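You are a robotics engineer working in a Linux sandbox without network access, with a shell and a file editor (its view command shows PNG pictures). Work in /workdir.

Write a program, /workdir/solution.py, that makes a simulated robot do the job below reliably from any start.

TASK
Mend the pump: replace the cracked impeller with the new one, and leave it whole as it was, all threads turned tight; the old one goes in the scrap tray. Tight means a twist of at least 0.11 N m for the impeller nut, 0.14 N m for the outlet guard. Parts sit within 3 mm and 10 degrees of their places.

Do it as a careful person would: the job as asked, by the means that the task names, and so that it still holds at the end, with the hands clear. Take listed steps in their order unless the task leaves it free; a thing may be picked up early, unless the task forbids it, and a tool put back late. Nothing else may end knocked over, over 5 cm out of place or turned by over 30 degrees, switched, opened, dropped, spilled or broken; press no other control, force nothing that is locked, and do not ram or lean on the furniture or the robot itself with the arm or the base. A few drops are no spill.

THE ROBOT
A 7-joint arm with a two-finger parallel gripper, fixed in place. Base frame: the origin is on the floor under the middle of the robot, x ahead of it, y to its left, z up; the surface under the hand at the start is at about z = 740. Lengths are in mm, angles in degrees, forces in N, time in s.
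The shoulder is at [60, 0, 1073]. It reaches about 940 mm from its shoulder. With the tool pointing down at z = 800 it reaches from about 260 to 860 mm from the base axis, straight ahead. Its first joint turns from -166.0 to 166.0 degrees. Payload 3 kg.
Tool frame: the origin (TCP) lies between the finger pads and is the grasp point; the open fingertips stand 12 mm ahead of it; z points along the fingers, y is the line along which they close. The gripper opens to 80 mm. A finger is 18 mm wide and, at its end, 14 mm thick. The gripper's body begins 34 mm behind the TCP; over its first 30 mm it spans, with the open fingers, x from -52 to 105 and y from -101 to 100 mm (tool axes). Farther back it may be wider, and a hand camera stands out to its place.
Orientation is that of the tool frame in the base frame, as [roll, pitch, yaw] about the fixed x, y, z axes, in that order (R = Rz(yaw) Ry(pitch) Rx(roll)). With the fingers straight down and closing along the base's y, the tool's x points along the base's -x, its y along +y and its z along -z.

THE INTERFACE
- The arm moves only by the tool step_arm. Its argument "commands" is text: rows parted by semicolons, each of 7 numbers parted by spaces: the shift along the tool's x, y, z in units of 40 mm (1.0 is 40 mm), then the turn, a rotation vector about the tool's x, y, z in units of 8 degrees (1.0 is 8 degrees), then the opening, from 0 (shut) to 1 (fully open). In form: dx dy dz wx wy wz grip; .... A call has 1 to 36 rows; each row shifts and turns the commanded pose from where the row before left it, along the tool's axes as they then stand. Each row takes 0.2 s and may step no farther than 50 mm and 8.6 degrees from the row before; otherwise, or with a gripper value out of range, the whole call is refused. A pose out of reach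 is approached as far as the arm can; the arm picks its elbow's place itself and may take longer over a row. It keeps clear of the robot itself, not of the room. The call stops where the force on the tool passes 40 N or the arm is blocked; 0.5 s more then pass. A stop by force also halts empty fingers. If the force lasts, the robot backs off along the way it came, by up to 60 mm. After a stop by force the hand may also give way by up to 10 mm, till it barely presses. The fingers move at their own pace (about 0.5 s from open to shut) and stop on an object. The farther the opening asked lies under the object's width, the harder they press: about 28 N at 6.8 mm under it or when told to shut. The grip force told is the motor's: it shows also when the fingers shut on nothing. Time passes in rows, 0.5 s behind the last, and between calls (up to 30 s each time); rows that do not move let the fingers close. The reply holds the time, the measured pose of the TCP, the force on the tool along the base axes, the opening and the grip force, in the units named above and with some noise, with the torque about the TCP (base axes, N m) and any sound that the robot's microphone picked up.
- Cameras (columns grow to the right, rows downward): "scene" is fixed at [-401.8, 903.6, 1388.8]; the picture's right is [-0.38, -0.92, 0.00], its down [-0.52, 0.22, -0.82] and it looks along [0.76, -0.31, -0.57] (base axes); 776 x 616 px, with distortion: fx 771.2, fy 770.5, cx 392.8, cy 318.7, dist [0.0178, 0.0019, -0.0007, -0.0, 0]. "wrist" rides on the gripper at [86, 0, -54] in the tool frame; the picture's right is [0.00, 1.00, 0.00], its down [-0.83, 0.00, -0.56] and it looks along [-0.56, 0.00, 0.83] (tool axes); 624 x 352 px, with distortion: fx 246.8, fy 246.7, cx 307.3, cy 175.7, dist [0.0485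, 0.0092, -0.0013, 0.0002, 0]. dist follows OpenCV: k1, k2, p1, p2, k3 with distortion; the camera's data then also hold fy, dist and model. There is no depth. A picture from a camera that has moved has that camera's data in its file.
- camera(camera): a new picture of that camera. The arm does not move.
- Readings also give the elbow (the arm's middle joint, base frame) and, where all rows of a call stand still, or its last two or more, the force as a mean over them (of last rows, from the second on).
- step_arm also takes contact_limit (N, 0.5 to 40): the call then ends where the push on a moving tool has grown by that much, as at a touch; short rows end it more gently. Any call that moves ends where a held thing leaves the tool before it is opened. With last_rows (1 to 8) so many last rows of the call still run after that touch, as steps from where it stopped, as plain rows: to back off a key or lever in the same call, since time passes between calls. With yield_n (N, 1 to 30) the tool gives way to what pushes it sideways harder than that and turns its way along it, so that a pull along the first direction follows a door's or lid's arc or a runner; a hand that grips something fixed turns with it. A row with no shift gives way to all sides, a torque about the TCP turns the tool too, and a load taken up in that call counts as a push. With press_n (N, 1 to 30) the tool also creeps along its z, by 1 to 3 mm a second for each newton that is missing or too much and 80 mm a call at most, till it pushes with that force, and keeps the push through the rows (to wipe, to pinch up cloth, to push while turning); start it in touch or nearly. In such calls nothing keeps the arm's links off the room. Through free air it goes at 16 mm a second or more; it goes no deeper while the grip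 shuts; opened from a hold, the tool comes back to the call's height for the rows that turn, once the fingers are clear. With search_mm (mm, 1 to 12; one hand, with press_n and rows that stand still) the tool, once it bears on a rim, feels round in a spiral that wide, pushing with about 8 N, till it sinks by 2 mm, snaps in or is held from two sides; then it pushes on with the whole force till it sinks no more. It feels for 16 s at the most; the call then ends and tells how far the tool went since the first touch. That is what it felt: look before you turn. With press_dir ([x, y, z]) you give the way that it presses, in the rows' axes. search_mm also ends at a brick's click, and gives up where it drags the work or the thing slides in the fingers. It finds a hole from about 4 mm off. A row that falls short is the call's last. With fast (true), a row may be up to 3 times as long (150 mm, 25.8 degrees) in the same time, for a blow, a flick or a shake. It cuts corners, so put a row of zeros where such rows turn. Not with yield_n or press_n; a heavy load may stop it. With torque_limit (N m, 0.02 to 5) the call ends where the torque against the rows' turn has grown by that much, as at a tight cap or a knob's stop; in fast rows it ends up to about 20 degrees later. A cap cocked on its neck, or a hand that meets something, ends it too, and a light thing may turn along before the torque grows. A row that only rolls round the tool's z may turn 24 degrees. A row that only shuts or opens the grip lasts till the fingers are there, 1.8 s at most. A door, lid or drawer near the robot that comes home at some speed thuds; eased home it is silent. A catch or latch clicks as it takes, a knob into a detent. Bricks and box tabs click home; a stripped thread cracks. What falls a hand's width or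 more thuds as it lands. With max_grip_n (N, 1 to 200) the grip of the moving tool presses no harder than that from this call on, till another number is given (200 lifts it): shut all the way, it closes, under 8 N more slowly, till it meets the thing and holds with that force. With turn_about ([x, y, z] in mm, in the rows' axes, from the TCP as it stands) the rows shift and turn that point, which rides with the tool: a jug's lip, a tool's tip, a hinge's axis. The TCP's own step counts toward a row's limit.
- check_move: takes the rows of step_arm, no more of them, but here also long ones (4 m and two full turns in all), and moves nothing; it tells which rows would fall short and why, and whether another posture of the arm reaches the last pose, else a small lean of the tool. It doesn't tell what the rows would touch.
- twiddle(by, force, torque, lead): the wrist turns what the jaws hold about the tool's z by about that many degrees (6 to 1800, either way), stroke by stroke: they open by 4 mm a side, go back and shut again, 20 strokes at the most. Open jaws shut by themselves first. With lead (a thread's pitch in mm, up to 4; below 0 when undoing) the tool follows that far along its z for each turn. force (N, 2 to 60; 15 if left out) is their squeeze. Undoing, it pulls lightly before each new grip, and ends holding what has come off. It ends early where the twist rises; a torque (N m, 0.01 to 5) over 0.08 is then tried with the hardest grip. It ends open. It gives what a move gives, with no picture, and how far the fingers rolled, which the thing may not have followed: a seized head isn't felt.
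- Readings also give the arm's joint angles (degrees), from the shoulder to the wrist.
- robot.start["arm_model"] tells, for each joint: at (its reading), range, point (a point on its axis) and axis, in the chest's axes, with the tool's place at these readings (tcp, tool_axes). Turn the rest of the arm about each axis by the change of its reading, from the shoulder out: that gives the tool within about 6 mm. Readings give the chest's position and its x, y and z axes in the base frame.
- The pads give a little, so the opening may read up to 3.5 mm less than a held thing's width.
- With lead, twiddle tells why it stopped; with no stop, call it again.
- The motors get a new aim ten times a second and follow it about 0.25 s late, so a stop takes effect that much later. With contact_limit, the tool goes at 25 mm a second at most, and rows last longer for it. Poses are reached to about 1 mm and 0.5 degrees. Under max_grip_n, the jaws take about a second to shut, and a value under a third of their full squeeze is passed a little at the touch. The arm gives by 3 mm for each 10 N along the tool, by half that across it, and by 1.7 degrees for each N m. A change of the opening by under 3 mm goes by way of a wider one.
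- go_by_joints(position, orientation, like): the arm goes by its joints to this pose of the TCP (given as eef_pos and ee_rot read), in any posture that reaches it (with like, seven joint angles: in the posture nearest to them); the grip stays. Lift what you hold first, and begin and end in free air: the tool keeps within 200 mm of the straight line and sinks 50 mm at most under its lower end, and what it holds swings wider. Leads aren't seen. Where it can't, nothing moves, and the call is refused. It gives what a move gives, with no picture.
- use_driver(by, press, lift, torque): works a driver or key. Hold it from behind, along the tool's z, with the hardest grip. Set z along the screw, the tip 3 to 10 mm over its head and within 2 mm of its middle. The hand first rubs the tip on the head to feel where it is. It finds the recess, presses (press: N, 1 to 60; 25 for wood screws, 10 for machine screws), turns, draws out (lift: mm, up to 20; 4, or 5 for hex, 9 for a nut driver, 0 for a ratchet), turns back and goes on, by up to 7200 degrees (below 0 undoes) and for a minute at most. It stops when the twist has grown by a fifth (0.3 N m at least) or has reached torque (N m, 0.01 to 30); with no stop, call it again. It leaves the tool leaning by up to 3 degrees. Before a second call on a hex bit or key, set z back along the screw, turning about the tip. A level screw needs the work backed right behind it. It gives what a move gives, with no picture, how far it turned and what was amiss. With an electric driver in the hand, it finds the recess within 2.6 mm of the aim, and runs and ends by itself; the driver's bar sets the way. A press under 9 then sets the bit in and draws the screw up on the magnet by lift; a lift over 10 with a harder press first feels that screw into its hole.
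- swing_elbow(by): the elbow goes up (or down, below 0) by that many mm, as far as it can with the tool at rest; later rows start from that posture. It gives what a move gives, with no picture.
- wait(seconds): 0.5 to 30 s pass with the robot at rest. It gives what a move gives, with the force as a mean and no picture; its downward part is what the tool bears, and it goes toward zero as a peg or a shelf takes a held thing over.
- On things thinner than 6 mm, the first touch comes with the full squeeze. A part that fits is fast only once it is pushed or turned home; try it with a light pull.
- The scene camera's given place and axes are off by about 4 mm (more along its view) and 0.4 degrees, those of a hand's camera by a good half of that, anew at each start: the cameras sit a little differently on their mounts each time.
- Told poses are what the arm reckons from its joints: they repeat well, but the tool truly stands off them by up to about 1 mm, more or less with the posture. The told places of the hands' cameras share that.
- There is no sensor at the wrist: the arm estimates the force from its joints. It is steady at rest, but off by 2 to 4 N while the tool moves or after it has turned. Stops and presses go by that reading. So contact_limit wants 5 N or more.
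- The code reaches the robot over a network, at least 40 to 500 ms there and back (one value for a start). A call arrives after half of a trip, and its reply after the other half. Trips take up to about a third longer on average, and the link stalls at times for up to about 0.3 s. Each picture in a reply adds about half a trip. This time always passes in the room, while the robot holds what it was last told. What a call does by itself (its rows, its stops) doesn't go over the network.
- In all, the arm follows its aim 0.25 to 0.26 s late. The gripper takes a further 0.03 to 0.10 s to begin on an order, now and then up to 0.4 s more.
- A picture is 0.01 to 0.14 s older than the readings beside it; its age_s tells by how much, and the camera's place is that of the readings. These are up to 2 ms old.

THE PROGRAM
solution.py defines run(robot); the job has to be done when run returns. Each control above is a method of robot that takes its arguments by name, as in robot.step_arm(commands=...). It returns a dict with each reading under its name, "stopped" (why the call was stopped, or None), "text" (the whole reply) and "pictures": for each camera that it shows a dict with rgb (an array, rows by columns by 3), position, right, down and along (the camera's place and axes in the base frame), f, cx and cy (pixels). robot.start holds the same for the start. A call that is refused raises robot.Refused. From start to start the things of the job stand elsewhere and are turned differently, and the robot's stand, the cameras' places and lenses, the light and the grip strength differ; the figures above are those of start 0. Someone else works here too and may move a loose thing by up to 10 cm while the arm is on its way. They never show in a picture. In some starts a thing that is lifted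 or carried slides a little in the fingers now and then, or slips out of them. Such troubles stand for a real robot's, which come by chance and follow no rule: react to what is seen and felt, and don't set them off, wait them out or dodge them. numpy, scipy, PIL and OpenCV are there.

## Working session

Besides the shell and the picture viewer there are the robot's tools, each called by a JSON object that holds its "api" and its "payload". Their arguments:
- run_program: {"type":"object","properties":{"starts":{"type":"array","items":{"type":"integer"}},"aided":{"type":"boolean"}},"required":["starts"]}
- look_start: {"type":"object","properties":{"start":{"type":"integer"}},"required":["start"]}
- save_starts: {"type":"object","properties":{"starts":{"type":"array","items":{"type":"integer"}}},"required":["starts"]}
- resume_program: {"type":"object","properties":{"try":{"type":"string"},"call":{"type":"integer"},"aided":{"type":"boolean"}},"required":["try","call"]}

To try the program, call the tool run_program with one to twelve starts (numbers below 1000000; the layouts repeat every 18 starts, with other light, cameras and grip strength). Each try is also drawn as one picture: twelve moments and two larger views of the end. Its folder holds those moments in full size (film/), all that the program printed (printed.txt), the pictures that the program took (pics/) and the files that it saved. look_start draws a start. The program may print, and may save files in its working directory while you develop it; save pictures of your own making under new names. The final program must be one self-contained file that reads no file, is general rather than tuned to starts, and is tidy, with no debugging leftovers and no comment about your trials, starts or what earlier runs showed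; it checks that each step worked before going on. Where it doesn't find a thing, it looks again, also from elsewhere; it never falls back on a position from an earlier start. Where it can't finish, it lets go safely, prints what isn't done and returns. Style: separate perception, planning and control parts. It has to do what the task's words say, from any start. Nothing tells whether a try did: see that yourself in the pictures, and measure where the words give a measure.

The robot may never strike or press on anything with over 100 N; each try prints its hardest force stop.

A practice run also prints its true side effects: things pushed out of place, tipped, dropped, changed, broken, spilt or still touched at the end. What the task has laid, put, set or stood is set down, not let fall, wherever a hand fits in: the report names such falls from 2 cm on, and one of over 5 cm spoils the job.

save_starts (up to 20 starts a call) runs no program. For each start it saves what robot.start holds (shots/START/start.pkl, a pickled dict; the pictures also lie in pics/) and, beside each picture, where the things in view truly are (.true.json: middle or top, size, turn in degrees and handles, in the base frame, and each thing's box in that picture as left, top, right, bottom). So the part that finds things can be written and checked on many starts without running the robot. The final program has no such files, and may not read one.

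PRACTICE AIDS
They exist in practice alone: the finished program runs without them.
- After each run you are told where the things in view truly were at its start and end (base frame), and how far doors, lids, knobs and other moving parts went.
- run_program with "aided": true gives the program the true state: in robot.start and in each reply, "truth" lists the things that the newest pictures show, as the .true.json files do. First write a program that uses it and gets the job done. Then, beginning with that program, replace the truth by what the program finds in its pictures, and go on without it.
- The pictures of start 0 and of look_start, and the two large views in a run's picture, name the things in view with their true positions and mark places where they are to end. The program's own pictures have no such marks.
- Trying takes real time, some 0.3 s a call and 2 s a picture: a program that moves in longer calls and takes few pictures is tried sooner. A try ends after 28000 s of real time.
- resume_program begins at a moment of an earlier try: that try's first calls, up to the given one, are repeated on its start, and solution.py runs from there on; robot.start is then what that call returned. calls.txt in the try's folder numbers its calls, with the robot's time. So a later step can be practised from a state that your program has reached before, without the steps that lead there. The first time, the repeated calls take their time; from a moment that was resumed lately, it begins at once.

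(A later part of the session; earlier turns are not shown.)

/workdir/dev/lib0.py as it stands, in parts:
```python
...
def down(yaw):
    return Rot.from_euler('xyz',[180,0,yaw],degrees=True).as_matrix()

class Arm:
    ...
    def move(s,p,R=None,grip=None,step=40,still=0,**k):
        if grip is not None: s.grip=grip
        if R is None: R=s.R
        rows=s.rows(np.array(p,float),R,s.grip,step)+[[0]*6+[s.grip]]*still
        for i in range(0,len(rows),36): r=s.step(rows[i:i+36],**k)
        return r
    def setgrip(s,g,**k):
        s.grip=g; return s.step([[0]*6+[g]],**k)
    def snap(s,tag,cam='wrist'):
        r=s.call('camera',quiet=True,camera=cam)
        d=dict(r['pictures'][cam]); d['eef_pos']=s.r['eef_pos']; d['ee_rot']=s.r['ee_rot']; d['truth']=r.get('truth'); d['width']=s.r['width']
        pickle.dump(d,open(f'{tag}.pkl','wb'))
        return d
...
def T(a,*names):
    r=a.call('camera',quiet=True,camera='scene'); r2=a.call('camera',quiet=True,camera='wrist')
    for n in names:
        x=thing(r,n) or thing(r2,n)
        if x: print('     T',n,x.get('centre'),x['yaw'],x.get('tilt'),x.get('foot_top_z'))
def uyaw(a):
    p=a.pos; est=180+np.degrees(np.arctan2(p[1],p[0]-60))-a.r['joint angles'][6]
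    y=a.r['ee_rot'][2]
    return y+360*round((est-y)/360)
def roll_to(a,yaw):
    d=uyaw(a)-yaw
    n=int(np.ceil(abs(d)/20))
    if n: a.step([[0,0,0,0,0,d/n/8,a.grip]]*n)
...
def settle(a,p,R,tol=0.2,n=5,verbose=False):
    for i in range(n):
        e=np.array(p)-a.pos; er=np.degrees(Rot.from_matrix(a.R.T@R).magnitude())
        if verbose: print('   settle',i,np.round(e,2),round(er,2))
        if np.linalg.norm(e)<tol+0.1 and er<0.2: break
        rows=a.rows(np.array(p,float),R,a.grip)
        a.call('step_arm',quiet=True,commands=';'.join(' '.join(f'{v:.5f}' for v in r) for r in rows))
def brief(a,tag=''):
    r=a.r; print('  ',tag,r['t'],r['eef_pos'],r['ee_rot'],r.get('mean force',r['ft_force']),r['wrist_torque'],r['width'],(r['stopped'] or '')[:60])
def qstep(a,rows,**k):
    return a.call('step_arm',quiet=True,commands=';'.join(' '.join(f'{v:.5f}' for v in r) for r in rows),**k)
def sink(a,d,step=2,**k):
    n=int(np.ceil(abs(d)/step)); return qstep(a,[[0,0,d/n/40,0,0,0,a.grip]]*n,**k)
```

{"api": "resume_program", "payload": {"try": "runs/010_start0", "call": 250, "aided": true}}

```text
start 0: the program ran to its end; ended at 818 s after 177 calls; force stops 0; side effects: pump nut is still touched; picture: runs/012_start0/film.png
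truly, at the start (base frame, mm): new impeller middle [458.0, 517.0, 752.0], turned -13.0 degrees; impeller nut middle [290.0, 643.0, 839.0], turned -45.0 degrees; outlet guard middle [290.0, 643.0, 840.0], turned -45.0 degrees; cracked impeller middle [290.0, 643.0, 819.0], turned -45.0 degrees; scrap tray top [159.0, 834.0, 744.0], turned -44.0 degrees; blue plug middle [493.0, 272.0, 747.0], turned 17.0 degrees; green plug middle [526.0, 304.0, 747.0], turned 17.0 degrees; red plug middle [558.0, 337.0, 747.0], turned 17.0 degrees; yellow plug middle [591.0, 369.0, 747.0], turned 17.0 degrees
truly, at the end (base frame, mm): new impeller middle [290.0, 644.0, 819.0], turned -45.0 degrees; impeller nut middle [290.0, 643.0, 839.0], turned 136.0 degrees; outlet guard middle [423.0, 353.0, 770.0], turned 124.0 degrees; cracked impeller middle [159.0, 835.0, 756.0], turned -44.0 degrees; scrap tray top [159.0, 834.0, 744.0], turned -44.0 degrees; pump unit leaflet middle [487.0, 783.0, 873.0], turned -51.0 degrees; scrap tray middle [159.0, 834.0, 755.0], turned -44.0 degrees; red plug middle [558.0, 337.0, 747.0], turned 17.0 degrees; green plug middle [526.0, 304.0, 747.0], turned 17.0 degrees; blue plug middle [493.0, 272.0, 747.0], turned 17.0 degrees
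air, wait [0.02, 0.03, -0.01, 0.0, -0.01, 0.0, -0.01, -0.01, -0.02, -0.03, -0.03, -0.02, -0.02, -0.03, -0.03, -0.02, -0.03, -0.06, -0.06, -0.08]
air 0.05 [(39.8, -0.13, False), (4.5, 0.08, True), (39.9, -0.2, False), (40.5, -0.06, False)]
air 0.1 [(10.4, 0.17, True), (13.1, 0.13, True), (40.3, -0.1, False), (40.5, -0.14, False)]
air 0.15 [(40.7, -0.12, False), (40.2, -0.01, False), (40.6, -0.04, False), (40.4, -0.05, False)]
air 0.2 [(40.1, 0.17, False), (40.4, -0.03, False), (40.0, -0.08, False), (40.6, -0.19, False)]
air steps [-0.12, -0.05, -0.09, -0.06, -0.04, -0.15, -0.27, -0.21, -0.16, -0.13, -0.12, -0.1, -0.17, -0.26, -0.16]
nut 0.1 [(1.4, -0.05, True, 144.0, 22.0), (1.7, -0.13, True, 145.0, 22.0), (0.7, -0.17, True, 146.0, 22.0)]
nut 0.15 [(1.2, -0.21, True, 146.0, 22.0), (0.7, -0.17, True, 146.0, 22.0), (0.7, -0.08, True, 147.0, 22.0)]
nut 0.2 [(1.1, 0.03, True, 146.0, 22.0), (1.1, -0.09, True, 146.0, 22.0), (1.1, -0.12, True, 146.0, 22.0)]
nut 0.25 [(1.9, -0.17, True, 145.0, 22.0), (2.2, -0.17, True, 145.0, 22.0), (1.4, 0.0, True, 146.0, 22.0)]
nut 0.3 [(2.9, -0.03, True, 145.0, 22.0), (5.6, -0.08, True, 143.0, 22.0), (4.8, -0.13, True, 143.0, 22.0)]
nut 0.4 [(39.8, -0.11, False, 136.0, 22.3), (11.8, 0.01, True, 136.0, 22.0), (13.6, 0.01, True, 136.0, 22.0)]
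t: 817.7
eef_pos: [290.1, 643.7, 846.4]
ee_rot: [180.0, -0.7, -118.4]
ft_force: [-0.9, 0.1, 0.5]
wrist_torque: [0.17, -0.08, 0.01]
width: 22.0
finger_force: 28.0
joint angles: [56.1, 41.2, 16.5, 94.1, -14.6, 47.6, 17.3]
elbow: [190.0, 234.9, 1259.1]
joints allow a turn about the tool's z of: [130.0, -250.0]
chest position: [-0.1, 0.1, 1073.0]
chest axes: [[1.0, 0.0, 0.0], [0.0, 1.0, 0.0], [0.0, 0.0, 1.0]]
stopped in row 8: the torque grew by the amount asked; the commanded pose is now the measured on
```

```bash
cd /workdir; head -7 runs/012_start0/printed.txt | sed 's/np.float64//g'
```

```text
air, wait [0.02, 0.03, -0.01, 0.0, -0.01, 0.0, -0.01, -0.01, -0.02, -0.03, -0.03, -0.02, -0.02, -0.03, -0.03, -0.02, -0.03, -0.06, -0.06, -0.08]
air 0.05 [(39.8, -0.13, False), (4.5, 0.08, True), (39.9, -0.2, False), (40.5, -0.06, False)]
air 0.1 [(10.4, 0.17, True), (13.1, 0.13, True), (40.3, -0.1, False), (40.5, -0.14, False)]
air 0.15 [(40.7, -0.12, False), (40.2, -0.01, False), (40.6, -0.04, False), (40.4, -0.05, False)]
air 0.2 [(40.1, 0.17, False), (40.4, -0.03, False), (40.0, -0.08, False), (40.6, -0.19, False)]
air steps [-0.12, -0.05, -0.09, -0.06, -0.04, -0.15, -0.27, -0.21, -0.16, -0.13, -0.12, -0.1, -0.17, -0.26, -0.16]
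nut 0.1 [(1.4, -0.05, True, 144.0, 22.0), (1.7, -0.13, True, 145.0, 22.0), (0.7, -0.17, True, 146.0, 22.0)]
```

```bash
cd /workdir; cat >> dev/lib0.py <<'E'
def roll(a,d,per,lead=0,**k):
    n=int(np.ceil(abs(d)/per)); y=uyaw(a)
    r=qstep(a,[[0,0,lead*d/360/n/40,0,0,d/n/8,a.grip]]*n,**k)
    return float(round(y-uyaw(a),1)),r['wrist_torque'][2],r['stopped']
E
cat > dev/e11.py <<'E'
def run(robot):
    a=Arm(robot); a.r=robot.wait(seconds=0.5); a.grip=0.45
    g=np.array([290,643.3,0.]); p=np.array([423.3,353,0])
    sink(a,-60,step=20); roll_to(a,225)
    a.move(p+Z*900,down(225),grip=0.65)
    a.move(p+Z*815,down(225))
    settle(a,p+Z*808,down(225),tol=0.4)
    sink(a,20,contact_limit=6); brief(a,'touch grille')
    sink(a,-1.5)
    a.setgrip(0); a.snap('g_grip')
    sink(a,-135,step=30)
    a.move(g+Z*930,down(225)); roll_to(a,400)
    settle(a,g+Z*895,down(400),tol=0.4)
    a.snap('g_over'); T(a,'outlet guard')
    sink(a,30,step=1.5,contact_limit=6); brief(a); T(a,'outlet guard')
    for i in range(5):
        print(roll(a,240,8,lead=3,torque_limit=0.25)); brief(a); T(a,'outlet guard')
        if a.r['stopped']: break
        a.grip=0.6; qstep(a,[[0]*6+[0.6]]); roll(a,-240,24); a.grip=0; qstep(a,[[0]*7]); brief(a,'regrip')
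    for lim in (0.25,0.3,0.3,0.35,0.4,0.5,0.6):
        print(lim,roll(a,20,2,torque_limit=lim)); brief(a); T(a,'outlet guard')
E
cat dev/lib0.py dev/e11.py > solution.py
```

```text
(no output)
```

{"api": "resume_program", "payload": {"try": "runs/010_start0", "call": 250, "aided": true}}

```text
start 0: the program ran to its end; ended at 672 s after 64 calls; force stops 0; side effects: pump guard is still touched; picture: runs/013_start0/film.png
truly, at the start (base frame, mm): new impeller middle [458.0, 517.0, 752.0], turned -13.0 degrees; impeller nut middle [290.0, 643.0, 839.0], turned -45.0 degrees; outlet guard middle [290.0, 643.0, 840.0], turned -45.0 degrees; cracked impeller middle [290.0, 643.0, 819.0], turned -45.0 degrees; scrap tray top [159.0, 834.0, 744.0], turned -44.0 degrees; blue plug middle [493.0, 272.0, 747.0], turned 17.0 degrees; green plug middle [526.0, 304.0, 747.0], turned 17.0 degrees; red plug middle [558.0, 337.0, 747.0], turned 17.0 degrees; yellow plug middle [591.0, 369.0, 747.0], turned 17.0 degrees
truly, at the end (base frame, mm): new impeller middle [290.0, 644.0, 819.0], turned -44.0 degrees; impeller nut middle [290.0, 643.0, 839.0], turned 144.0 degrees; outlet guard middle [290.0, 643.0, 840.0], turned 118.0 degrees; cracked impeller middle [159.0, 835.0, 756.0], turned -44.0 degrees; scrap tray top [159.0, 834.0, 744.0], turned -44.0 degrees; pump unit leaflet middle [487.0, 783.0, 873.0], turned -51.0 degrees; scrap tray middle [159.0, 834.0, 755.0], turned -44.0 degrees; yellow plug middle [591.0, 369.0, 747.0], turned 17.0 degrees; red plug middle [558.0, 337.0, 747.0], turned 17.0 degrees; green plug middle [526.0, 304.0, 747.0], turned 17.0 degrees; blue plug middle [493.0, 272.0, 747.0], turned 17.0 degrees
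; the commanded pose is now the measured one')
    659.5 [289.6, 643.6, 867.6] [-179.8, -0.1, -21.9] [-0.1, -0.2, 1.0] [0.03, -0.03, -0.08] 33.8 stopped in row 9: the torque grew by the amount asked; the c
     T outlet guard [290.0, 643.0, 840.0] 120.0 0 [810.0, 871.0]
0.25 (3.5, -0.25, 'stopped in row 3: the torque grew by the amount asked; the commanded pose is now the measured one')
    661.1 [289.9, 643.5, 867.5] [180.0, -0.1, -25.4] [-0.4, 0.2, 1.2] [0.0, -0.07, -0.25] 33.8 stopped in row 3: the torque grew by the amount asked; the c
     T outlet guard [290.0, 643.0, 840.0] 119.0 0 [810.0, 871.0]
0.3 (1.5, -0.22, 'stopped in row 3: the torque grew by the amount asked; the commanded pose is now the measured one')
    662.5 [289.9, 643.5, 867.5] [-180.0, -0.1, -26.9] [-0.5, -0.3, -1.0] [0.06, 0.06, -0.22] 33.8 stopped in row 3: the torque grew by the amount asked; the c
     T outlet guard [290.0, 643.0, 840.0] 119.0 0 [810.0, 871.0]
0.3 (1.4, -0.14, 'stopped in row 3: the torque grew by the amount asked; the commanded pose is now the measured one')
    663.8 [289.7, 643.6, 867.5] [180.0, -0.1, -28.3] [0.8, -0.6, -1.2] [0.14, 0.21, -0.14] 33.8 stopped in row 3: the torque grew by the amount asked; the c
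     T outlet guard [290.0, 643.0, 840.0] 119.0 0 [810.0, 871.0]
0.35 (1.3, -0.09, 'stopped in row 3: the torque grew by the amount asked; the commanded pose is now the measured one')
    665.2 [289.6, 643.7, 867.5] [180.0, -0.1, -29.6] [-1.9, 0.4, 2.0] [-0.02, -0.26, -0.09] 33.8 stopped in row 3: the torque grew by the amount asked; the c
     T outlet guard [290.0, 643.0, 840.0] 118.0 0 [810.0, 871.0]
0.4 (0.9, -0.21, 'stopped in row 3: the torque grew by the amount asked; the commanded pose is now the measured one')
    666.5 [289.3, 643.9, 867.5] [-180.0, -0.1, -30.5] [0.2, 1.7, 0.2] [-0.04, 0.21, -0.21] 33.8 stopped in row 3: the torque grew by the amount asked; the c
     T outlet guard [290.0, 643.0, 840.0] 119.0 0 [810.0, 871.0]
0.5 (1.7, -0.14, 'stopped in row 3: the torque grew by the amount asked; the commanded pose is now the measured one')
    668.0 [289.1, 644.1, 867.3] [180.0, -0.1, -32.2] [-1.2, -0.7, 0.2] [0.26, -0.14, -0.14] 33.8 stopped in row 3: the torque grew by the amount asked; the c
     T outlet guard [290.0, 643.0, 840.0] 119.0 0 [810.0, 871.0]
0.6 (18.9, 0.54, None)
    671.7 [289.3, 644.5, 867.3] [-179.9, 0.0, -51.1] [2.4, 3.0, -0.5] [-0.01, 0.07, 0.54] 33.8 
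     T outlet guard [290.0, 643.0, 840.0] 118.0 0 [810.0, 871.0]
```

```bash
cd /workdir; grep -v '>>' runs/013_start0/printed.txt | head -24 | cut -c1-180
```

```text
   touch grille 612.6 [423.3, 353.0, 794.3] [179.9, -0.1, -134.9] [-0.1, 0.4, 0.3] [-0.15, -0.06, 0.09] 52.2 stopped in row 9: the force on the tool changed by as much a
     T outlet guard [290.0, 643.0, 867.0] -62.0 0 [836.0, 897.0]
    629.9 [290.4, 643.7, 874.3] [-180.0, -0.1, 39.9] [1.0, 0.0, 0.1] [-0.14, 0.1, 0.01] 33.8 stopped in row 17: the force on the tool changed by as much 
     T outlet guard [290.0, 643.0, 846.0] -62.0 0 [816.0, 877.0]
(239.7, -0.03, None)
    638.4 [289.9, 643.5, 871.9] [180.0, 0.2, 160.2] [-0.8, 1.9, -5.8] [0.37, -0.14, -0.03] 33.8 
     T outlet guard [290.0, 643.0, 844.0] 59.0 0 [814.0, 874.0]
   regrip 643.3 [289.9, 643.1, 871.3] [180.0, -0.1, 39.9] [-0.55, -0.02, -0.06] [-0.01, -0.07, -0.03] 33.8 
(240.0, -0.02, None)
    651.1 [290.1, 643.4, 868.8] [-180.0, 0.1, 159.9] [-0.4, 3.4, -4.7] [0.12, -0.07, -0.02] 33.8 
     T outlet guard [290.0, 643.0, 841.0] 179.0 0 [811.0, 871.0]
   regrip 656.7 [289.8, 642.9, 868.2] [179.8, -0.2, 39.9] [-1.42, -0.46, 0.76] [0.05, 0.05, 0.0] 33.8 
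(61.8, -0.08, 'stopped in row 9: the torque grew by the amount asked; the commanded pose is now the measured one')
    659.5 [289.6, 643.6, 867.6] [-179.8, -0.1, -21.9] [-0.1, -0.2, 1.0] [0.03, -0.03, -0.08] 33.8 stopped in row 9: the torque grew by the amount asked; the c
     T outlet guard [290.0, 643.0, 840.0] 120.0 0 [810.0, 871.0]
0.25 (3.5, -0.25, 'stopped in row 3: the torque grew by the amount asked; the commanded pose is now the measured one')
    661.1 [289.9, 643.5, 867.5] [180.0, -0.1, -25.4] [-0.4, 0.2, 1.2] [0.0, -0.07, -0.25] 33.8 stopped in row 3: the torque grew by the amount asked; the c
     T outlet guard [290.0, 643.0, 840.0] 119.0 0 [810.0, 871.0]
0.3 (1.5, -0.22, 'stopped in row 3: the torque grew by the amount asked; the commanded pose is now the measured one')
    662.5 [289.9, 643.5, 867.5] [-180.0, -0.1, -26.9] [-0.5, -0.3, -1.0] [0.06, 0.06, -0.22] 33.8 stopped in row 3: the torque grew by the amount asked; the c
     T outlet guard [290.0, 643.0, 840.0] 119.0 0 [810.0, 871.0]
0.3 (1.4, -0.14, 'stopped in row 3: the torque grew by the amount asked; the commanded pose is now the measured one')
    663.8 [289.7, 643.6, 867.5] [180.0, -0.1, -28.3] [0.8, -0.6, -1.2] [0.14, 0.21, -0.14] 33.8 stopped in row 3: the torque grew by the amount asked; the c
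     T outlet guard [290.0, 643.0, 840.0] 119.0 0 [810.0, 871.0]
```

```bash
cd /workdir; cat > dev/aided1.py <<'E'
import numpy as np, pickle
from scipy.spatial.transform import Rotation as Rot
Z=np.array([0,0,1.]); U=np.array([1,-1,0])/2**.5; V=np.array([1,1,0])/2**.5
def att(yaw,lean=(0,0,0)):
    return Rot.from_rotvec(np.array(lean,float),degrees=True).as_matrix()@Rot.from_euler('xyz',[180,0,yaw],degrees=True).as_matrix()
def az(p): return np.degrees(np.arctan2(p[1],p[0]-60))
class Lost(Exception): pass
class Arm:
    def __init__(s,robot): s.robot=robot; s.r=robot.start; s.grip=1.0; s.k=0; s.holding=None; s.truth={}; s.note(robot.start)
    def note(s,r):
        for x in r.get('truth',[]):
            if 'centre' in x: 
                o=s.truth.get(x['name'])
                if o and x['name']!=s.holding and np.linalg.norm(np.array(o['centre'])-x['centre'])>8: print('   MOVED',x['name'],o['centre'],'->',x['centre'],x['yaw'],x['tilt'],'t',s.r['t'])
                s.truth[x['name']]=x
            elif x['name']=='scrap tray': s.truth['tray']=dict(x,centre=x['top'])
    @property
    def pos(s): return np.array(s.r['eef_pos'],float)
    @property
    def R(s): return Rot.from_euler('xyz',s.r['ee_rot'],degrees=True).as_matrix()
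    @property
    def lean(s):
        z=s.R[:,2]; ax=np.cross(-Z,z); n=np.linalg.norm(ax)
        return ax/max(n,1e-9)*np.degrees(np.arctan2(n,-z[2]))
    @property
    def yaw(s):
        x=Rot.from_rotvec(-s.lean,degrees=True).as_matrix()@s.R[:,0]
        y=np.degrees(np.arctan2(x[1],x[0])); est=180+az(s.pos)-s.r['joint angles'][6]
        return y+360*round((est-y)/360)
    def rows(s,rows,**k):
        for i in range(0,len(rows),36):
            s.r=r=s.robot.step_arm(commands=';'.join(' '.join(f'{v:.5f}' for v in q) for q in rows[i:i+36]),**k)
            ex={q:r[q] for q in r if q not in KNOWN and not q.startswith('stopped in row')}
            if ex: print('   EXTRA',r['t'],ex)
            if s.holding and (r['width']<8 or 'left the tool' in (r['stopped'] or '')):
                print('   LOST',s.holding,r['t'],r['eef_pos'],r['width'],r['stopped']); raise Lost()
            if r['stopped']: return r['stopped']
    def move(s,p,yaw=None,lean=(0,0,0),step=40,**k):
        p=np.array(p,float); p0,y0,l0=s.pos,s.yaw,s.lean; lean=np.array(lean,float)
        if yaw is None: yaw=y0
        n=int(max(1,np.ceil(np.linalg.norm(p-p0)/step),np.ceil(np.hypot(yaw-y0,np.linalg.norm(lean-l0))/8)))
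        rows=[];Rc=s.R
        for i in range(1,n+1):
            Rn=att(y0+(yaw-y0)*i/n,l0+(lean-l0)*i/n)
            rows.append([*(Rc.T@(p-p0)/n/40),*(Rot.from_matrix(Rc.T@Rn).as_rotvec(degrees=True)/8),s.grip]); Rc=Rn
        st=s.rows(rows,**k)
        if st and not k: print('   STOP',st,s.r['eef_pos'])
        return st
    def settle(s,p,yaw,lean=(0,0,0),tol=0.5):
        for i in range(5):
            if np.linalg.norm(s.pos-p)<tol and abs(s.yaw-yaw)<0.7 and np.linalg.norm(s.lean-lean)<0.5: break
            s.move(p,yaw,lean)
    def roll(s,d,per=8,lead=0,**k):
        n=int(np.ceil(abs(d)/per)); y=s.yaw
        st=s.rows([[0,0,lead*d/360/n/40,0,0,d/n/8,s.grip]]*n,**k)
        return y-s.yaw,st
    def sink(s,d,step=2,**k):
        n=int(np.ceil(abs(d)/step)); v=s.R.T@(-Z*d)/n/40
        return s.rows([[*v,0,0,0,s.grip]]*n,**k)
    def jaws(s,w,**k):
        s.grip=w/80; s.rows([[0]*6+[s.grip]],**k); return s.r['width']
    def snap(s,tag,cam='wrist'):
        r=s.robot.camera(camera=cam); s.note(r)
        d=dict(r['pictures'][cam]); d.update(eef_pos=s.r['eef_pos'],ee_rot=s.r['ee_rot'],truth=r.get('truth'),width=s.r['width'],joints=s.r['joint angles'],holding=s.holding)
        pickle.dump(d,open(f'{s.k:02d}_{tag}.pkl','wb')); s.k+=1
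    def at(s,n): return np.array(s.truth[n]['centre'])*[1,1,0]
    def inhand(s,tag):
        s.snap(tag); x=s.truth[s.holding]
        print('   inhand',tag,s.holding,np.round(s.R.T@(x['centre']-s.pos),1),'yaw',round((x['yaw']-s.yaw)%360),'tilt',x['tilt'],'w',s.r['width'],'t',s.r['t'])
KNOWN={'stopped','text','t','eef_pos','ee_rot','ft_force','mean force','wrist_torque','width','finger_force','joint angles','elbow','chest position','chest axes','truth','pictures',"joints allow a turn about the tool's z of"}
def unscrew(a,name,g,z,pitch,opening):
    y0=180+az(g)-100
    a.move(g+Z*(z+30),y0); a.jaws(opening); a.settle(g+Z*(z+20),y0)
    a.snap('pre_'+name[-3:]); a.sink(20,contact_limit=7)
    tot=0
    for i in range(12):
        w=a.jaws(0,max_grip_n=200)
        d,st=a.roll(-280,lead=pitch); tot+=d
        p=a.pos; f=a.r['ft_force']
        st=a.sink(-7,step=1.5,contact_limit=7)
        print('  undo',name,round(tot),w,a.r['finger_force'],p,f,'pull',round(a.pos[2]-p[2],1),bool(st),a.r['ft_force'])
        if not st: a.holding=name; return
        a.jaws(opening); a.roll(a.yaw-y0,per=24); a.settle(g+Z*(z-tot*pitch/360),y0,tol=0.6)
    raise Exception('stuck')
def screw(a,name,g,z,pitch,opening):
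    y0=180+az(g)+190
    a.move(g+Z*a.pos[2],180+az(g)); a.inhand('over_'+name[-3:]); a.roll(a.yaw-y0,per=24)
    a.settle(g+Z*(z+20),y0); a.inhand('low_'+name[-3:])
    off=a.at(name)-a.pos*[1,1,0]
    if np.linalg.norm(off)>1.2: a.settle(g-off+Z*(z+20),y0)
    a.sink(24,step=1.5,contact_limit=6); a.inhand('touch_'+name[-3:]); print('  touch',a.pos,a.truth[name]['centre'])
    z0=a.pos[2]; a.sink(0.7); tot=0
    for i in range(12):
        d,st=a.roll(280,lead=pitch,torque_limit=0.25); tot+=d
        print('  do',name,round(tot),a.pos,a.r['ft_force'],a.r['width'],bool(st))
        if st: break
        a.holding=None; a.jaws(opening); a.roll(a.yaw-y0,per=24); a.settle(g+Z*(z0-0.5-tot*pitch/360),y0,tol=0.6); a.jaws(0)
    for lim in (0.25,0.3): d,st=a.roll(20,per=2,torque_limit=lim); print('  tight',lim,round(d,1),bool(st))
    a.holding=None; a.jaws(opening); a.sink(-40,step=20); a.move(g+Z*(z+45),180+az(g)); a.snap('done_'+name[-3:]); print('  ',a.truth[name])
def put(a,p,z,yaw,opening,high,lean=(0,0,0)):
    name=a.holding
    a.sink(a.pos[2]-high,step=15); a.inhand('lift_'+name[-3:])
    if abs(a.yaw-yaw)>60: a.roll(a.yaw-yaw,per=24)
    a.move(p+Z*high,yaw,lean,step=30); a.inhand('above_'+name[-3:])
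    a.move(p+Z*(z+18),yaw,lean,step=25); a.sink(28,contact_limit=6); a.inhand('down_'+name[-3:])
    a.holding=None; a.jaws(opening); a.sink(-45,step=20); a.snap('put_'+name[-3:]); a.move(p+Z*high,yaw,lean)
def pick(a,name,z,yaw,opening,high):
    p=a.at(name); a.grip=1; a.move(p+Z*high,yaw); a.snap('far_'+name[-3:])
    for i in range(3):
        p=a.at(name); a.move(p+Z*(z+45),yaw); a.snap('near_'+name[-3:])
        if np.linalg.norm(a.at(name)-p)<3: break
        a.move(p+Z*high,yaw); a.move(a.at(name)+Z*high,yaw)
    a.jaws(opening); a.settle(p+Z*(z+18),yaw); a.snap('pre_'+name[-3:]); st=a.sink(18,contact_limit=7)
    if st: print('  bumped',a.pos)
    a.jaws(0); a.holding=name; a.inhand('grip_'+name[-3:]); a.sink(a.pos[2]-high,step=20); a.inhand('lift_'+name[-3:])
def yaw_for(p,g,obst):
    best=None
    for d in range(-90,200,10):
        yaw=180+az(p)+d; R=att(yaw); c=1e9
        for o,r in obst:
            q=R.T@(o-p); c=min(c,np.hypot(max(0,q[0]-105,-52-q[0]),max(0,abs(q[1])-101))-r)
        sc=min(c,15)-abs(d)*0.02
        if best is None or sc>best[0]: best=(sc,yaw)
    return best[1]
def job(a):
    g=a.at('outlet guard'); nat=180+az(g)
    a.move(g-V*40+Z*1040,nat); a.snap('survey'); a.snap('scene','scene')
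    a.move(g+Z*950,nat); a.snap('cal')
    for d in (-90,90,180):
        a.roll(a.yaw-nat-d,per=24); a.snap('cal')
    a.move(g+Z*905,nat+180); a.snap('cal'); a.roll(180,per=24); a.snap('cal')
    unscrew(a,'outlet guard',g,867,4,50)
    n=a.at('new impeller'); t=a.at('tray')
    spots=[g+U*u+V*v for u,v in [(300,-110),(190,-120),(300,20),(190,30),(150,-125),(0,-135),(-60,-135)]]
    pg=[p for p in spots if np.linalg.norm(p-n)>125 and np.linalg.norm(p-t)>160][0]
    pn=[p for p in spots[1:]+spots[:1] if np.linalg.norm(p-n)>80 and np.linalg.norm(p-pg)>130 and np.linalg.norm(p-t)>130][0]
    corners=[(g+U*u+V*v,3) for u in (-68,-34,0,34,68) for v in (-60,-30,0,30,60)]
    put(a,pg,797,180+az(pg),55,925); a.snap('scene','scene')
    a.grip=1; a.move(g+Z*925,nat); a.snap('open'); a.move(g+Z*890,nat); a.snap('open')
    unscrew(a,'impeller nut',g,845.5,1,40)
    put(a,pn,753.5,yaw_for(pn,g,corners+[(pg,52)]),40,875); a.snap('scene','scene')
    pick(a,'cracked impeller',834.5,nat,36,885)
    a.snap('scene','scene'); t=a.at('tray'); r=(t-[60,0,0]); rr=np.linalg.norm(r)
    put(a,t,773,180+az(t),40,885,np.cross(r/rr,Z)*np.clip((rr-770)/4.2,0,30)); a.snap('scene','scene')
    a.grip=1; a.move(g+Z*885,nat); a.snap('shaft')
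    a.snap('scene','scene'); n=a.at('new impeller'); y=yaw_for(n,g,corners+[(pg,52)])
    pick(a,'new impeller',767.5,y,36,885)
    y=a.yaw+(-45-a.truth['new impeller']['yaw']); y+=60*round((nat-y)/60)
    a.move(g+Z*885,y,step=30); a.settle(g+Z*873,y); a.inhand('over_imp')
    off=a.at('new impeller')-a.pos*[1,1,0]
    if np.linalg.norm(off)>1.2: a.settle(g-off+Z*873,y)
    a.sink(44,contact_limit=7); a.inhand('in_imp'); a.holding=None; a.jaws(36); a.sink(-45,step=20); a.snap('fitted'); print('  ',a.truth['new impeller'])
    a.snap('scene','scene')
    pick(a,'impeller nut',753.5,yaw_for(a.at('impeller nut'),g,corners+[(pg,52)]),40,875)
    screw(a,'impeller nut',g,845.5,1,40)
    a.move(g+Z*925); a.snap('scene','scene')
    pick(a,'outlet guard',797,180+az(pg),55,925)
    screw(a,'outlet guard',g,867,4,50)
    a.move(g+Z*960); a.snap('scene','scene'); print('DONE')
def run(robot):
    a=Arm(robot)
    try: job(a)
    except Lost:
        a.holding=None; a.snap('lost'); robot.wait(seconds=2); a.snap('lost'); a.snap('lost','scene'); print(a.truth)
E
cp dev/aided1.py solution.py
```

```text
(no output)
```

{"api": "run_program", "payload": {"starts": [1,2,3,4], "aided": true}}

```text
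start 1: the program ran to its end; ended at 545 s after 304 calls; force stops 0; side effects: none; picture: runs/014_start1/film.png
truly, at the start (base frame, mm): new impeller middle [277.0, 501.0, 752.0], turned -128.0 degrees; impeller nut middle [290.0, 643.0, 839.0], turned -45.0 degrees; outlet guard middle [290.0, 643.0, 840.0], turned -45.0 degrees; cracked impeller middle [290.0, 643.0, 819.0], turned -45.0 degrees; scrap tray top [102.0, 764.0, 744.0], turned -54.0 degrees; blue plug middle [493.0, 272.0, 747.0], turned 17.0 degrees
truly, at the end (base frame, mm): new impeller middle [290.0, 643.0, 819.0], turned -105.0 degrees; outlet guard middle [290.0, 643.0, 840.0], turned -16.0 degrees; cracked impeller middle [101.0, 764.0, 756.0], turned -29.0 degrees; scrap tray top [102.0, 764.0, 744.0], turned -54.0 degrees; pump unit leaflet middle [473.0, 805.0, 873.0], turned -47.0 degrees; scrap tray middle [102.0, 764.0, 755.0], turned -54.0 degrees
inhand down_ler cracked impeller [-0.7  0.5 14.9] yaw 64 tilt 0 w 18.9 t 261.7
   inhand grip_ler new impeller [ 0.1  1.2 14.9] yaw 345 tilt 0 w 18.9 t 283.7
   inhand lift_ler new impeller [ 0.2  0.4 15.3] yaw 345 tilt 0 w 18.9 t 286.2
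   inhand over_imp new impeller [-0.8  0.8 15.2] yaw 345 tilt 0 w 18.9 t 293.4
   inhand in_imp new impeller [-0.3  0.8 14.7] yaw 345 tilt 0 w 18.9 t 304.1
   {'name': 'new impeller', 'centre': [290.0, 643.0, 819.0], 'size': [72.0, 69.0, 25.0], 'yaw': -105.0, 'tilt': 0, 'foot_top_z': [807.0, 832.0]}
   inhand grip_nut impeller nut [0.1 1.1 7.4] yaw 325 tilt 1 w 22.1 t 322.7
   inhand lift_nut impeller nut [-1.1  1.   6.7] yaw 325 tilt 1 w 22.1 t 325.3
   inhand over_nut impeller nut [0.4 1.4 8.2] yaw 324 tilt 0 w 22.1 t 327.6
   inhand low_nut impeller nut [ 0.  -1.1  7.8] yaw 325 tilt 1 w 22.1 t 335.6
   inhand touch_nut impeller nut [-0.  -0.7  7.4] yaw 325 tilt 0 w 22.1 t 338.9
  touch [290.7 642.9 852.4] [290.0, 643.0, 845.0]
  do impeller nut 280 [291.1 643.2 852. ] [1.3, -2.1, 0.5] 22.1 False
  do impeller nut 560 [291.1 643.2 851. ] [1.9, 0.1, 1.6] 22.2 False
  do impeller nut 841 [291.  643.3 849.4] [1.9, -0.2, 0.4] 22.6 False
  do impeller nut 1121 [291.  643.4 849.5] [1.3, -2.0, 2.2] 22.7 False
  do impeller nut 1401 [291.1 643.3 848.8] [1.5, 1.3, 1.4] 22.6 False
  do impeller nut 1682 [291.  643.3 847.4] [1.7, 1.2, -0.2] 22.1 False
  do impeller nut 1962 [291.2 643.  846.3] [2.4, -1.0, 0.6] 22.4 False
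  do impeller nut 2153 [290.7 642.7 846.8] [0.5, -0.6, 0.7] 22.1 True
  tight 0.25 0.7 True
  tight 0.3 0.7 True
   {'name': 'impeller nut', 'centre': [290.0, 643.0, 839.0], 'size': [24.0, 22.0, 14.0], 'yaw': 69.0, 'tilt': 0, 'foot_top_z': [832.0, 846.0]}
   inhand grip_ard outlet guard [ 0.1  0.3 27.5] yaw 84 tilt 0 w 33.9 t 491.1
   inhand lift_ard outlet guard [ 0.1  1.4 27.4] yaw 84 tilt 0 w 33.9 t 493.7
   inhand over_ard outlet guard [ 0.4  0.6 26.4] yaw 84 tilt 0 w 33.9 t 496.5
   inhand low_ard outlet guard [-0.4 -1.  26.4] yaw 85 tilt 0 w 33.9 t 504.6
   inhand touch_ard outlet guard [-0.  -0.6 27.7] yaw 83 tilt 0 w 33.9 t 507.8
  touch [290.7 642.9 873.7] [290.0, 643.0, 846.0]
  do outlet guard 280 [291.2 643.1 870.8] [0.9, -2.0, -0.2] 33.8 False
  do outlet guard 537 [290.8 643.4 867.4] [-0.1, -2.9, 1.9] 33.9 True
  tight 0.25 2.4 True
  tight 0.3 3.9 True
   {'name': 'outlet guard', 'centre': [290.0, 643.0, 840.0], 'size': [101.0, 101.0, 60.0], 'yaw': -16.0, 'tilt': 0, 'foot_top_z': [810.0, 871.0]}
DONE

start 2: the program ran to its end; ended at 442 s after 279 calls; force stops 0; side effects: none; picture: runs/014_start2/film.png
truly, at the start (base frame, mm): new impeller middle [522.0, 410.0, 752.0], turned 89.0 degrees; impeller nut middle [431.0, 573.0, 839.0], turned -45.0 degrees; outlet guard middle [431.0, 573.0, 840.0], turned -45.0 degrees; cracked impeller middle [431.0, 573.0, 819.0], turned -45.0 degrees; scrap tray top [205.0, 668.0, 744.0], turned -27.0 degrees; scrap tray middle [205.0, 668.0, 755.0], turned -27.0 degrees
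truly, at the end (base frame, mm): new impeller middle [431.0, 573.0, 819.0], turned -165.0 degrees; impeller nut middle [431.0, 573.0, 842.0], turned 163.0 degrees; outlet guard middle [431.0, 573.0, 841.0], turned -3.0 degrees; cracked impeller middle [205.0, 669.0, 756.0], turned -24.0 degrees; scrap tray top [205.0, 668.0, 744.0], turned -27.0 degrees; pump unit leaflet middle [672.0, 699.0, 873.0], turned -45.0 degrees; scrap tray middle [205.0, 668.0, 755.0], turned -27.0 degrees
yaw 78 tilt 0 w 19.2 t 242.3
   inhand lift_ler cracked impeller [-0.1  0.9 15.6] yaw 78 tilt 0 w 19.2 t 243.9
   inhand lift_ler cracked impeller [ 0.   1.1 14.6] yaw 78 tilt 0 w 19.2 t 245.3
   inhand above_ler cracked impeller [-0.4  1.  17.6] yaw 78 tilt 0 w 19.2 t 248.2
   inhand down_ler cracked impeller [-0.8  0.4 17.2] yaw 78 tilt 0 w 19.2 t 252.7
   inhand grip_ler new impeller [-0.1  0.2 15.2] yaw 318 tilt 0 w 19.2 t 274.1
   inhand lift_ler new impeller [-0.2  0.3 16.3] yaw 318 tilt 0 w 19.2 t 276.2
   inhand over_imp new impeller [-1.3  0.6 15.3] yaw 318 tilt 1 w 19.2 t 283.6
   inhand in_imp new impeller [-1.4  1.1 14.8] yaw 317 tilt 0 w 19.2 t 293.4
   {'name': 'new impeller', 'centre': [431.0, 573.0, 819.0], 'size': [72.0, 69.0, 25.0], 'yaw': -165.0, 'tilt': 0, 'foot_top_z': [807.0, 832.0]}
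   inhand grip_nut impeller nut [-0.1  0.4  6.8] yaw 46 tilt 0 w 22.8 t 306.6
   inhand lift_nut impeller nut [-0.5  0.3  6.2] yaw 46 tilt 0 w 22.5 t 309.0
   inhand over_nut impeller nut [0.1 1.3 7.1] yaw 46 tilt 0 w 22.5 t 311.1
   inhand low_nut impeller nut [ 0.7 -0.6  6.5] yaw 46 tilt 0 w 22.5 t 315.9
   inhand touch_nut impeller nut [-0.3 -0.8  7.3] yaw 38 tilt 0 w 21.9 t 319.4
  touch [431.8 573.  852.3] [431.0, 573.0, 845.0]
  do impeller nut 280 [431.5 572.7 851.3] [-0.4, -6.7, -1.7] 21.9 False
  do impeller nut 560 [431.7 572.7 850.1] [3.7, -6.1, 3.3] 22.5 False
  do impeller nut 840 [431.4 572.7 849.4] [3.0, -5.0, 1.6] 22.8 False
  do impeller nut 906 [432.2 572.2 848.9] [2.0, -0.5, -0.6] 22.8 True
  tight 0.25 20.0 False
  tight 0.3 19.9 False
   {'name': 'impeller nut', 'centre': [431.0, 573.0, 842.0], 'size': [24.0, 22.0, 14.0], 'yaw': -123.0, 'tilt': 0, 'foot_top_z': [835.0, 849.0]}
   inhand grip_ard outlet guard [-0.3  0.6 26.3] yaw 99 tilt 0 w 33.9 t 394.0
   inhand lift_ard outlet guard [-0.2  0.9 25.9] yaw 99 tilt 0 w 33.9 t 396.4
   inhand over_ard outlet guard [-0.   1.3 26.3] yaw 99 tilt 0 w 33.9 t 399.0
   inhand low_ard outlet guard [-0.2 -0.6 26. ] yaw 98 tilt 0 w 33.9 t 403.6
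   inhand touch_ard outlet guard [ 0.3 -0.9 26.5] yaw 99 tilt 0 w 33.9 t 407.1
  touch [431.7 572.4 872.5] [431.0, 573.0, 846.0]
  do outlet guard 280 [432.  572.5 869.7] [3.7, -4.9, 1.4] 33.9 False
  do outlet guard 528 [432.  572.2 866.9] [1.5, 0.1, -1.8] 34.2 True
  tight 0.25 0.5 True
  tight 0.3 0.9 True
   {'name': 'outlet guard', 'centre': [431.0, 573.0, 841.0], 'size': [101.0, 101.0, 60.0], 'yaw': -3.0, 'tilt': 0, 'foot_top_z': [810.0, 871.0]}
DONE

start 3: the program ran to its end; ended at 288 s after 175 calls; force stops 0; side effects: none; picture: runs/014_start3/film.png
truly, at the start (base frame, mm): new impeller middle [586.0, 529.0, 752.0], turned -29.0 degrees; impeller nut middle [431.0, 573.0, 839.0], turned -45.0 degrees; outlet guard middle [431.0, 573.0, 840.0], turned -45.0 degrees; cracked impeller middle [431.0, 573.0, 819.0], turned -45.0 degrees; scrap tray top [239.0, 629.0, 744.0], turned -35.0 degrees; scrap tray middle [239.0, 629.0, 755.0], turned -35.0 degrees
truly, at the end (base frame, mm): new impeller middle [585.0, 529.0, 752.0], turned -26.0 degrees; impeller nut middle [449.0, 379.0, 747.0], turned 165.0 degrees; outlet guard middle [566.0, 283.0, 770.0], turned -52.0 degrees; cracked impeller middle [240.0, 629.0, 756.0], turned -26.0 degrees; scrap tray top [239.0, 629.0, 744.0], turned -35.0 degrees; yellow plug middle [732.0, 298.0, 747.0], turned 17.0 degrees; pump unit leaflet middle [558.0, 840.0, 873.0], turned -53.0 degrees; red plug middle [700.0, 266.0, 747.0], turned 17.0 degrees; green plug middle [667.0, 233.0, 747.0], turned 17.0 degrees; blue plug middle [635.0, 201.0, 747.0], turned 17.0 degrees; scrap tray middle [239.0, 629.0, 755.0], turned -35.0 degrees
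0.6]
   inhand lift_nut impeller nut [0.2 0.2 7.9] yaw 340 tilt 0 w 22.6 t 219.2
   inhand above_nut impeller nut [ 0.  -0.2  7.4] yaw 340 tilt 0 w 22.6 t 224.4
   inhand down_nut impeller nut [0.2 0.  7.4] yaw 341 tilt 0 w 22.6 t 229.7
   inhand grip_ler cracked impeller [ 0.4  0.  14.8] yaw 80 tilt 1 w 19.0 t 248.2
   inhand lift_ler cracked impeller [ 1.  -0.4 14.3] yaw 80 tilt 1 w 19.0 t 250.0
   inhand lift_ler cracked impeller [ 0.3  0.2 15. ] yaw 80 tilt 1 w 19.0 t 251.7
   inhand above_ler cracked impeller [ 0.1 -0.1 15.1] yaw 80 tilt 1 w 19.0 t 254.2
   inhand down_ler cracked impeller [ 0.1 -0.2 14.8] yaw 80 tilt 0 w 19.0 t 259.3
   inhand grip_ler new impeller [-1.1  0.1 15.4] yaw 16 tilt 1 w 18.7 t 281.9
   LOST new impeller 284.2 [586.9, 528.6, 884.7] 0.0 None
{'new impeller': {'name': 'new impeller', 'centre': [585.0, 529.0, 752.0], 'size': [72.0, 69.0, 25.0], 'yaw': -26.0, 'tilt': 0, 'foot_top_z': [740.0, 765.0]}, 'impeller nut': {'name': 'impeller nut', 'centre': [449.0, 379.0, 747.0], 'size': [24.0, 22.0, 14.0], 'yaw': 165.0, 'tilt': 0, 'foot_top_z': [740.0, 754.0]}, 'outlet guard': {'name': 'outlet guard', 'centre': [566.0, 283.0, 770.0], 'size': [101.0, 101.0, 60.0], 'yaw': -52.0, 'tilt': 0, 'foot_top_z': [740.0, 800.0]}, 'cracked impeller': {'name': 'cracked impeller', 'centre': [240.0, 629.0, 756.0], 'size': [72.0, 69.0, 25.0], 'yaw': -26.0, 'tilt': 0, 'foot_top_z': [744.0, 769.0]}, 'tray': {'name': 'scrap tray', 'top': [239.0, 629.0, 744.0], 'size': [134.0, 114.0], 'yaw': -35.0, 'centre': [239.0, 629.0, 744.0]}, 'scrap tray': {'name': 'scrap tray', 'centre': [239.0, 629.0, 755.0], 'size': [140.0, 120.0, 30.0], 'yaw': -35.0, 'tilt': 0, 'foot_top_z': [740.0, 770.0]}, 'pump unit leaflet': {'name': 'pump unit leaflet', 'centre': [558.0, 840.0, 873.0], 'size':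 [420.0, 193.0, 265.0], 'yaw': -53.0, 'tilt': 0, 'foot_top_z': [740.0, 1005.0]}, 'yellow plug': {'name': 'yellow plug', 'centre': [732.0, 298.0, 747.0], 'size': [15.0, 15.0, 46.0], 'yaw': 17.0, 'tilt': 90, 'foot_top_z': [737.0, 757.0]}, 'red plug': {'name': 'red plug', 'centre': [700.0, 266.0, 747.0], 'size': [15.0, 15.0, 46.0], 'yaw': 17.0, 'tilt': 90, 'foot_top_z': [737.0, 757.0]}, 'green plug': {'name': 'green plug', 'centre': [667.0, 233.0, 747.0], 'size': [15.0, 15.0, 46.0], 'yaw': 17.0, 'tilt': 90, 'foot_top_z': [737.0, 757.0]}, 'blue plug': {'name': 'blue plug', 'centre': [635.0, 201.0, 747.0], 'size': [15.0, 15.0, 46.0], 'yaw': 17.0, 'tilt': 90, 'foot_top_z': [737.0, 757.0]}}

start 4: the program ran to its end; ended at 34 s after 32 calls; force stops 0; side effects: none; picture: runs/014_start4/film.png
truly, at the start (base frame, mm): new impeller middle [300.0, 536.0, 752.0], turned 163.0 degrees; impeller nut middle [219.0, 643.0, 839.0], turned -45.0 degrees; outlet guard middle [219.0, 643.0, 840.0], turned -45.0 degrees; cracked impeller middle [219.0, 643.0, 819.0], turned -45.0 degrees; scrap tray top [43.0, 708.0, 744.0], turned -13.0 degrees
truly, at the end (base frame, mm): new impeller middle [300.0, 536.0, 752.0], turned 163.0 degrees; impeller nut middle [219.0, 643.0, 839.0], turned -45.0 degrees; outlet guard middle [219.0, 643.0, 840.0], turned -45.0 degrees; cracked impeller middle [219.0, 643.0, 819.0], turned -45.0 degrees; scrap tray top [43.0, 708.0, 744.0], turned -13.0 degrees; scrap tray middle [43.0, 708.0, 755.0], turned -13.0 degrees
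by 29.0 mm and 4.0 degrees)"}
   EXTRA 10.9 {'out of reach, approached as far as the arm can': "row 1 (row 1: the arm would meet the robot's body; short by 39.0 mm and 0.0 degrees)"}
   EXTRA 14.2 {'out of reach, approached as far as the arm can': "row 1 (row 1: the arm would meet the robot's body; short by 21.0 mm and 8.0 degrees)"}
   EXTRA 15.9 {'out of reach, approached as far as the arm can': "row 1 (row 1: the arm would meet the robot's body; short by 22.0 mm and 8.0 degrees)"}
   EXTRA 16.7 {'out of reach, approached as far as the arm can': "row 1 (row 1: the arm would meet the robot's body; short by 22.0 mm and 8.0 degrees)"}
   EXTRA 17.5 {'out of reach, approached as far as the arm can': "row 1 (row 1: the arm would meet the robot's body; short by 22.0 mm and 8.0 degrees)"}
   EXTRA 18.2 {'out of reach, approached as far as the arm can': "row 1 (row 1: the arm would meet the robot's body; short by 22.0 mm and 8.0 degrees)"}
   EXTRA 19.0 {'out of reach, approached as far as the arm can': "row 1 (row 1: the arm would meet the robot's body; short by 22.0 mm and 8.0 degrees)"}
   EXTRA 27.9 {'out of reach, approached as far as the arm can': "row 23 (row 23: the arm would meet the robot's body; short by 0.0 mm and 3.0 degrees)"}
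  undo outlet guard -181 0.0 16.6 [  18.   503.9 1008.4] [-0.2, 1.5, -0.5] pull 6.9 False [-0.6, 0.1, -0.6]
   EXTRA 31.5 {'out of reach, approached as far as the arm can': "row 7 (row 7: the arm would meet the robot's body; short by 9.0 mm and 0.0 degrees)"}
   LOST outlet guard 31.5 [18.0, 504.0, 934.2] 0.0 None
{'new impeller': {'name': 'new impeller', 'centre': [300.0, 536.0, 752.0], 'size': [72.0, 69.0, 25.0], 'yaw': 163.0, 'tilt': 0, 'foot_top_z': [740.0, 765.0]}, 'impeller nut': {'name': 'impeller nut', 'centre': [219.0, 643.0, 839.0], 'size': [24.0, 22.0, 14.0], 'yaw': -45.0, 'tilt': 0, 'foot_top_z': [832.0, 846.0]}, 'outlet guard': {'name': 'outlet guard', 'centre': [219.0, 643.0, 840.0], 'size': [101.0, 101.0, 60.0], 'yaw': -45.0, 'tilt': 0, 'foot_top_z': [810.0, 871.0]}, 'cracked impeller': {'name': 'cracked impeller', 'centre': [219.0, 643.0, 819.0], 'size': [72.0, 69.0, 25.0], 'yaw': -45.0, 'tilt': 0, 'foot_top_z': [807.0, 832.0]}, 'tray': {'name': 'scrap tray', 'top': [43.0, 708.0, 744.0], 'size': [134.0, 114.0], 'yaw': -13.0, 'centre': [43.0, 708.0, 744.0]}, 'scrap tray': {'name': 'scrap tray', 'centre': [43.0, 708.0, 755.0], 'size': [140.0, 120.0, 30.0], 'yaw': -13.0, 'tilt': 0, 'foot_top_z': [740.0, 770.0]}}
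```

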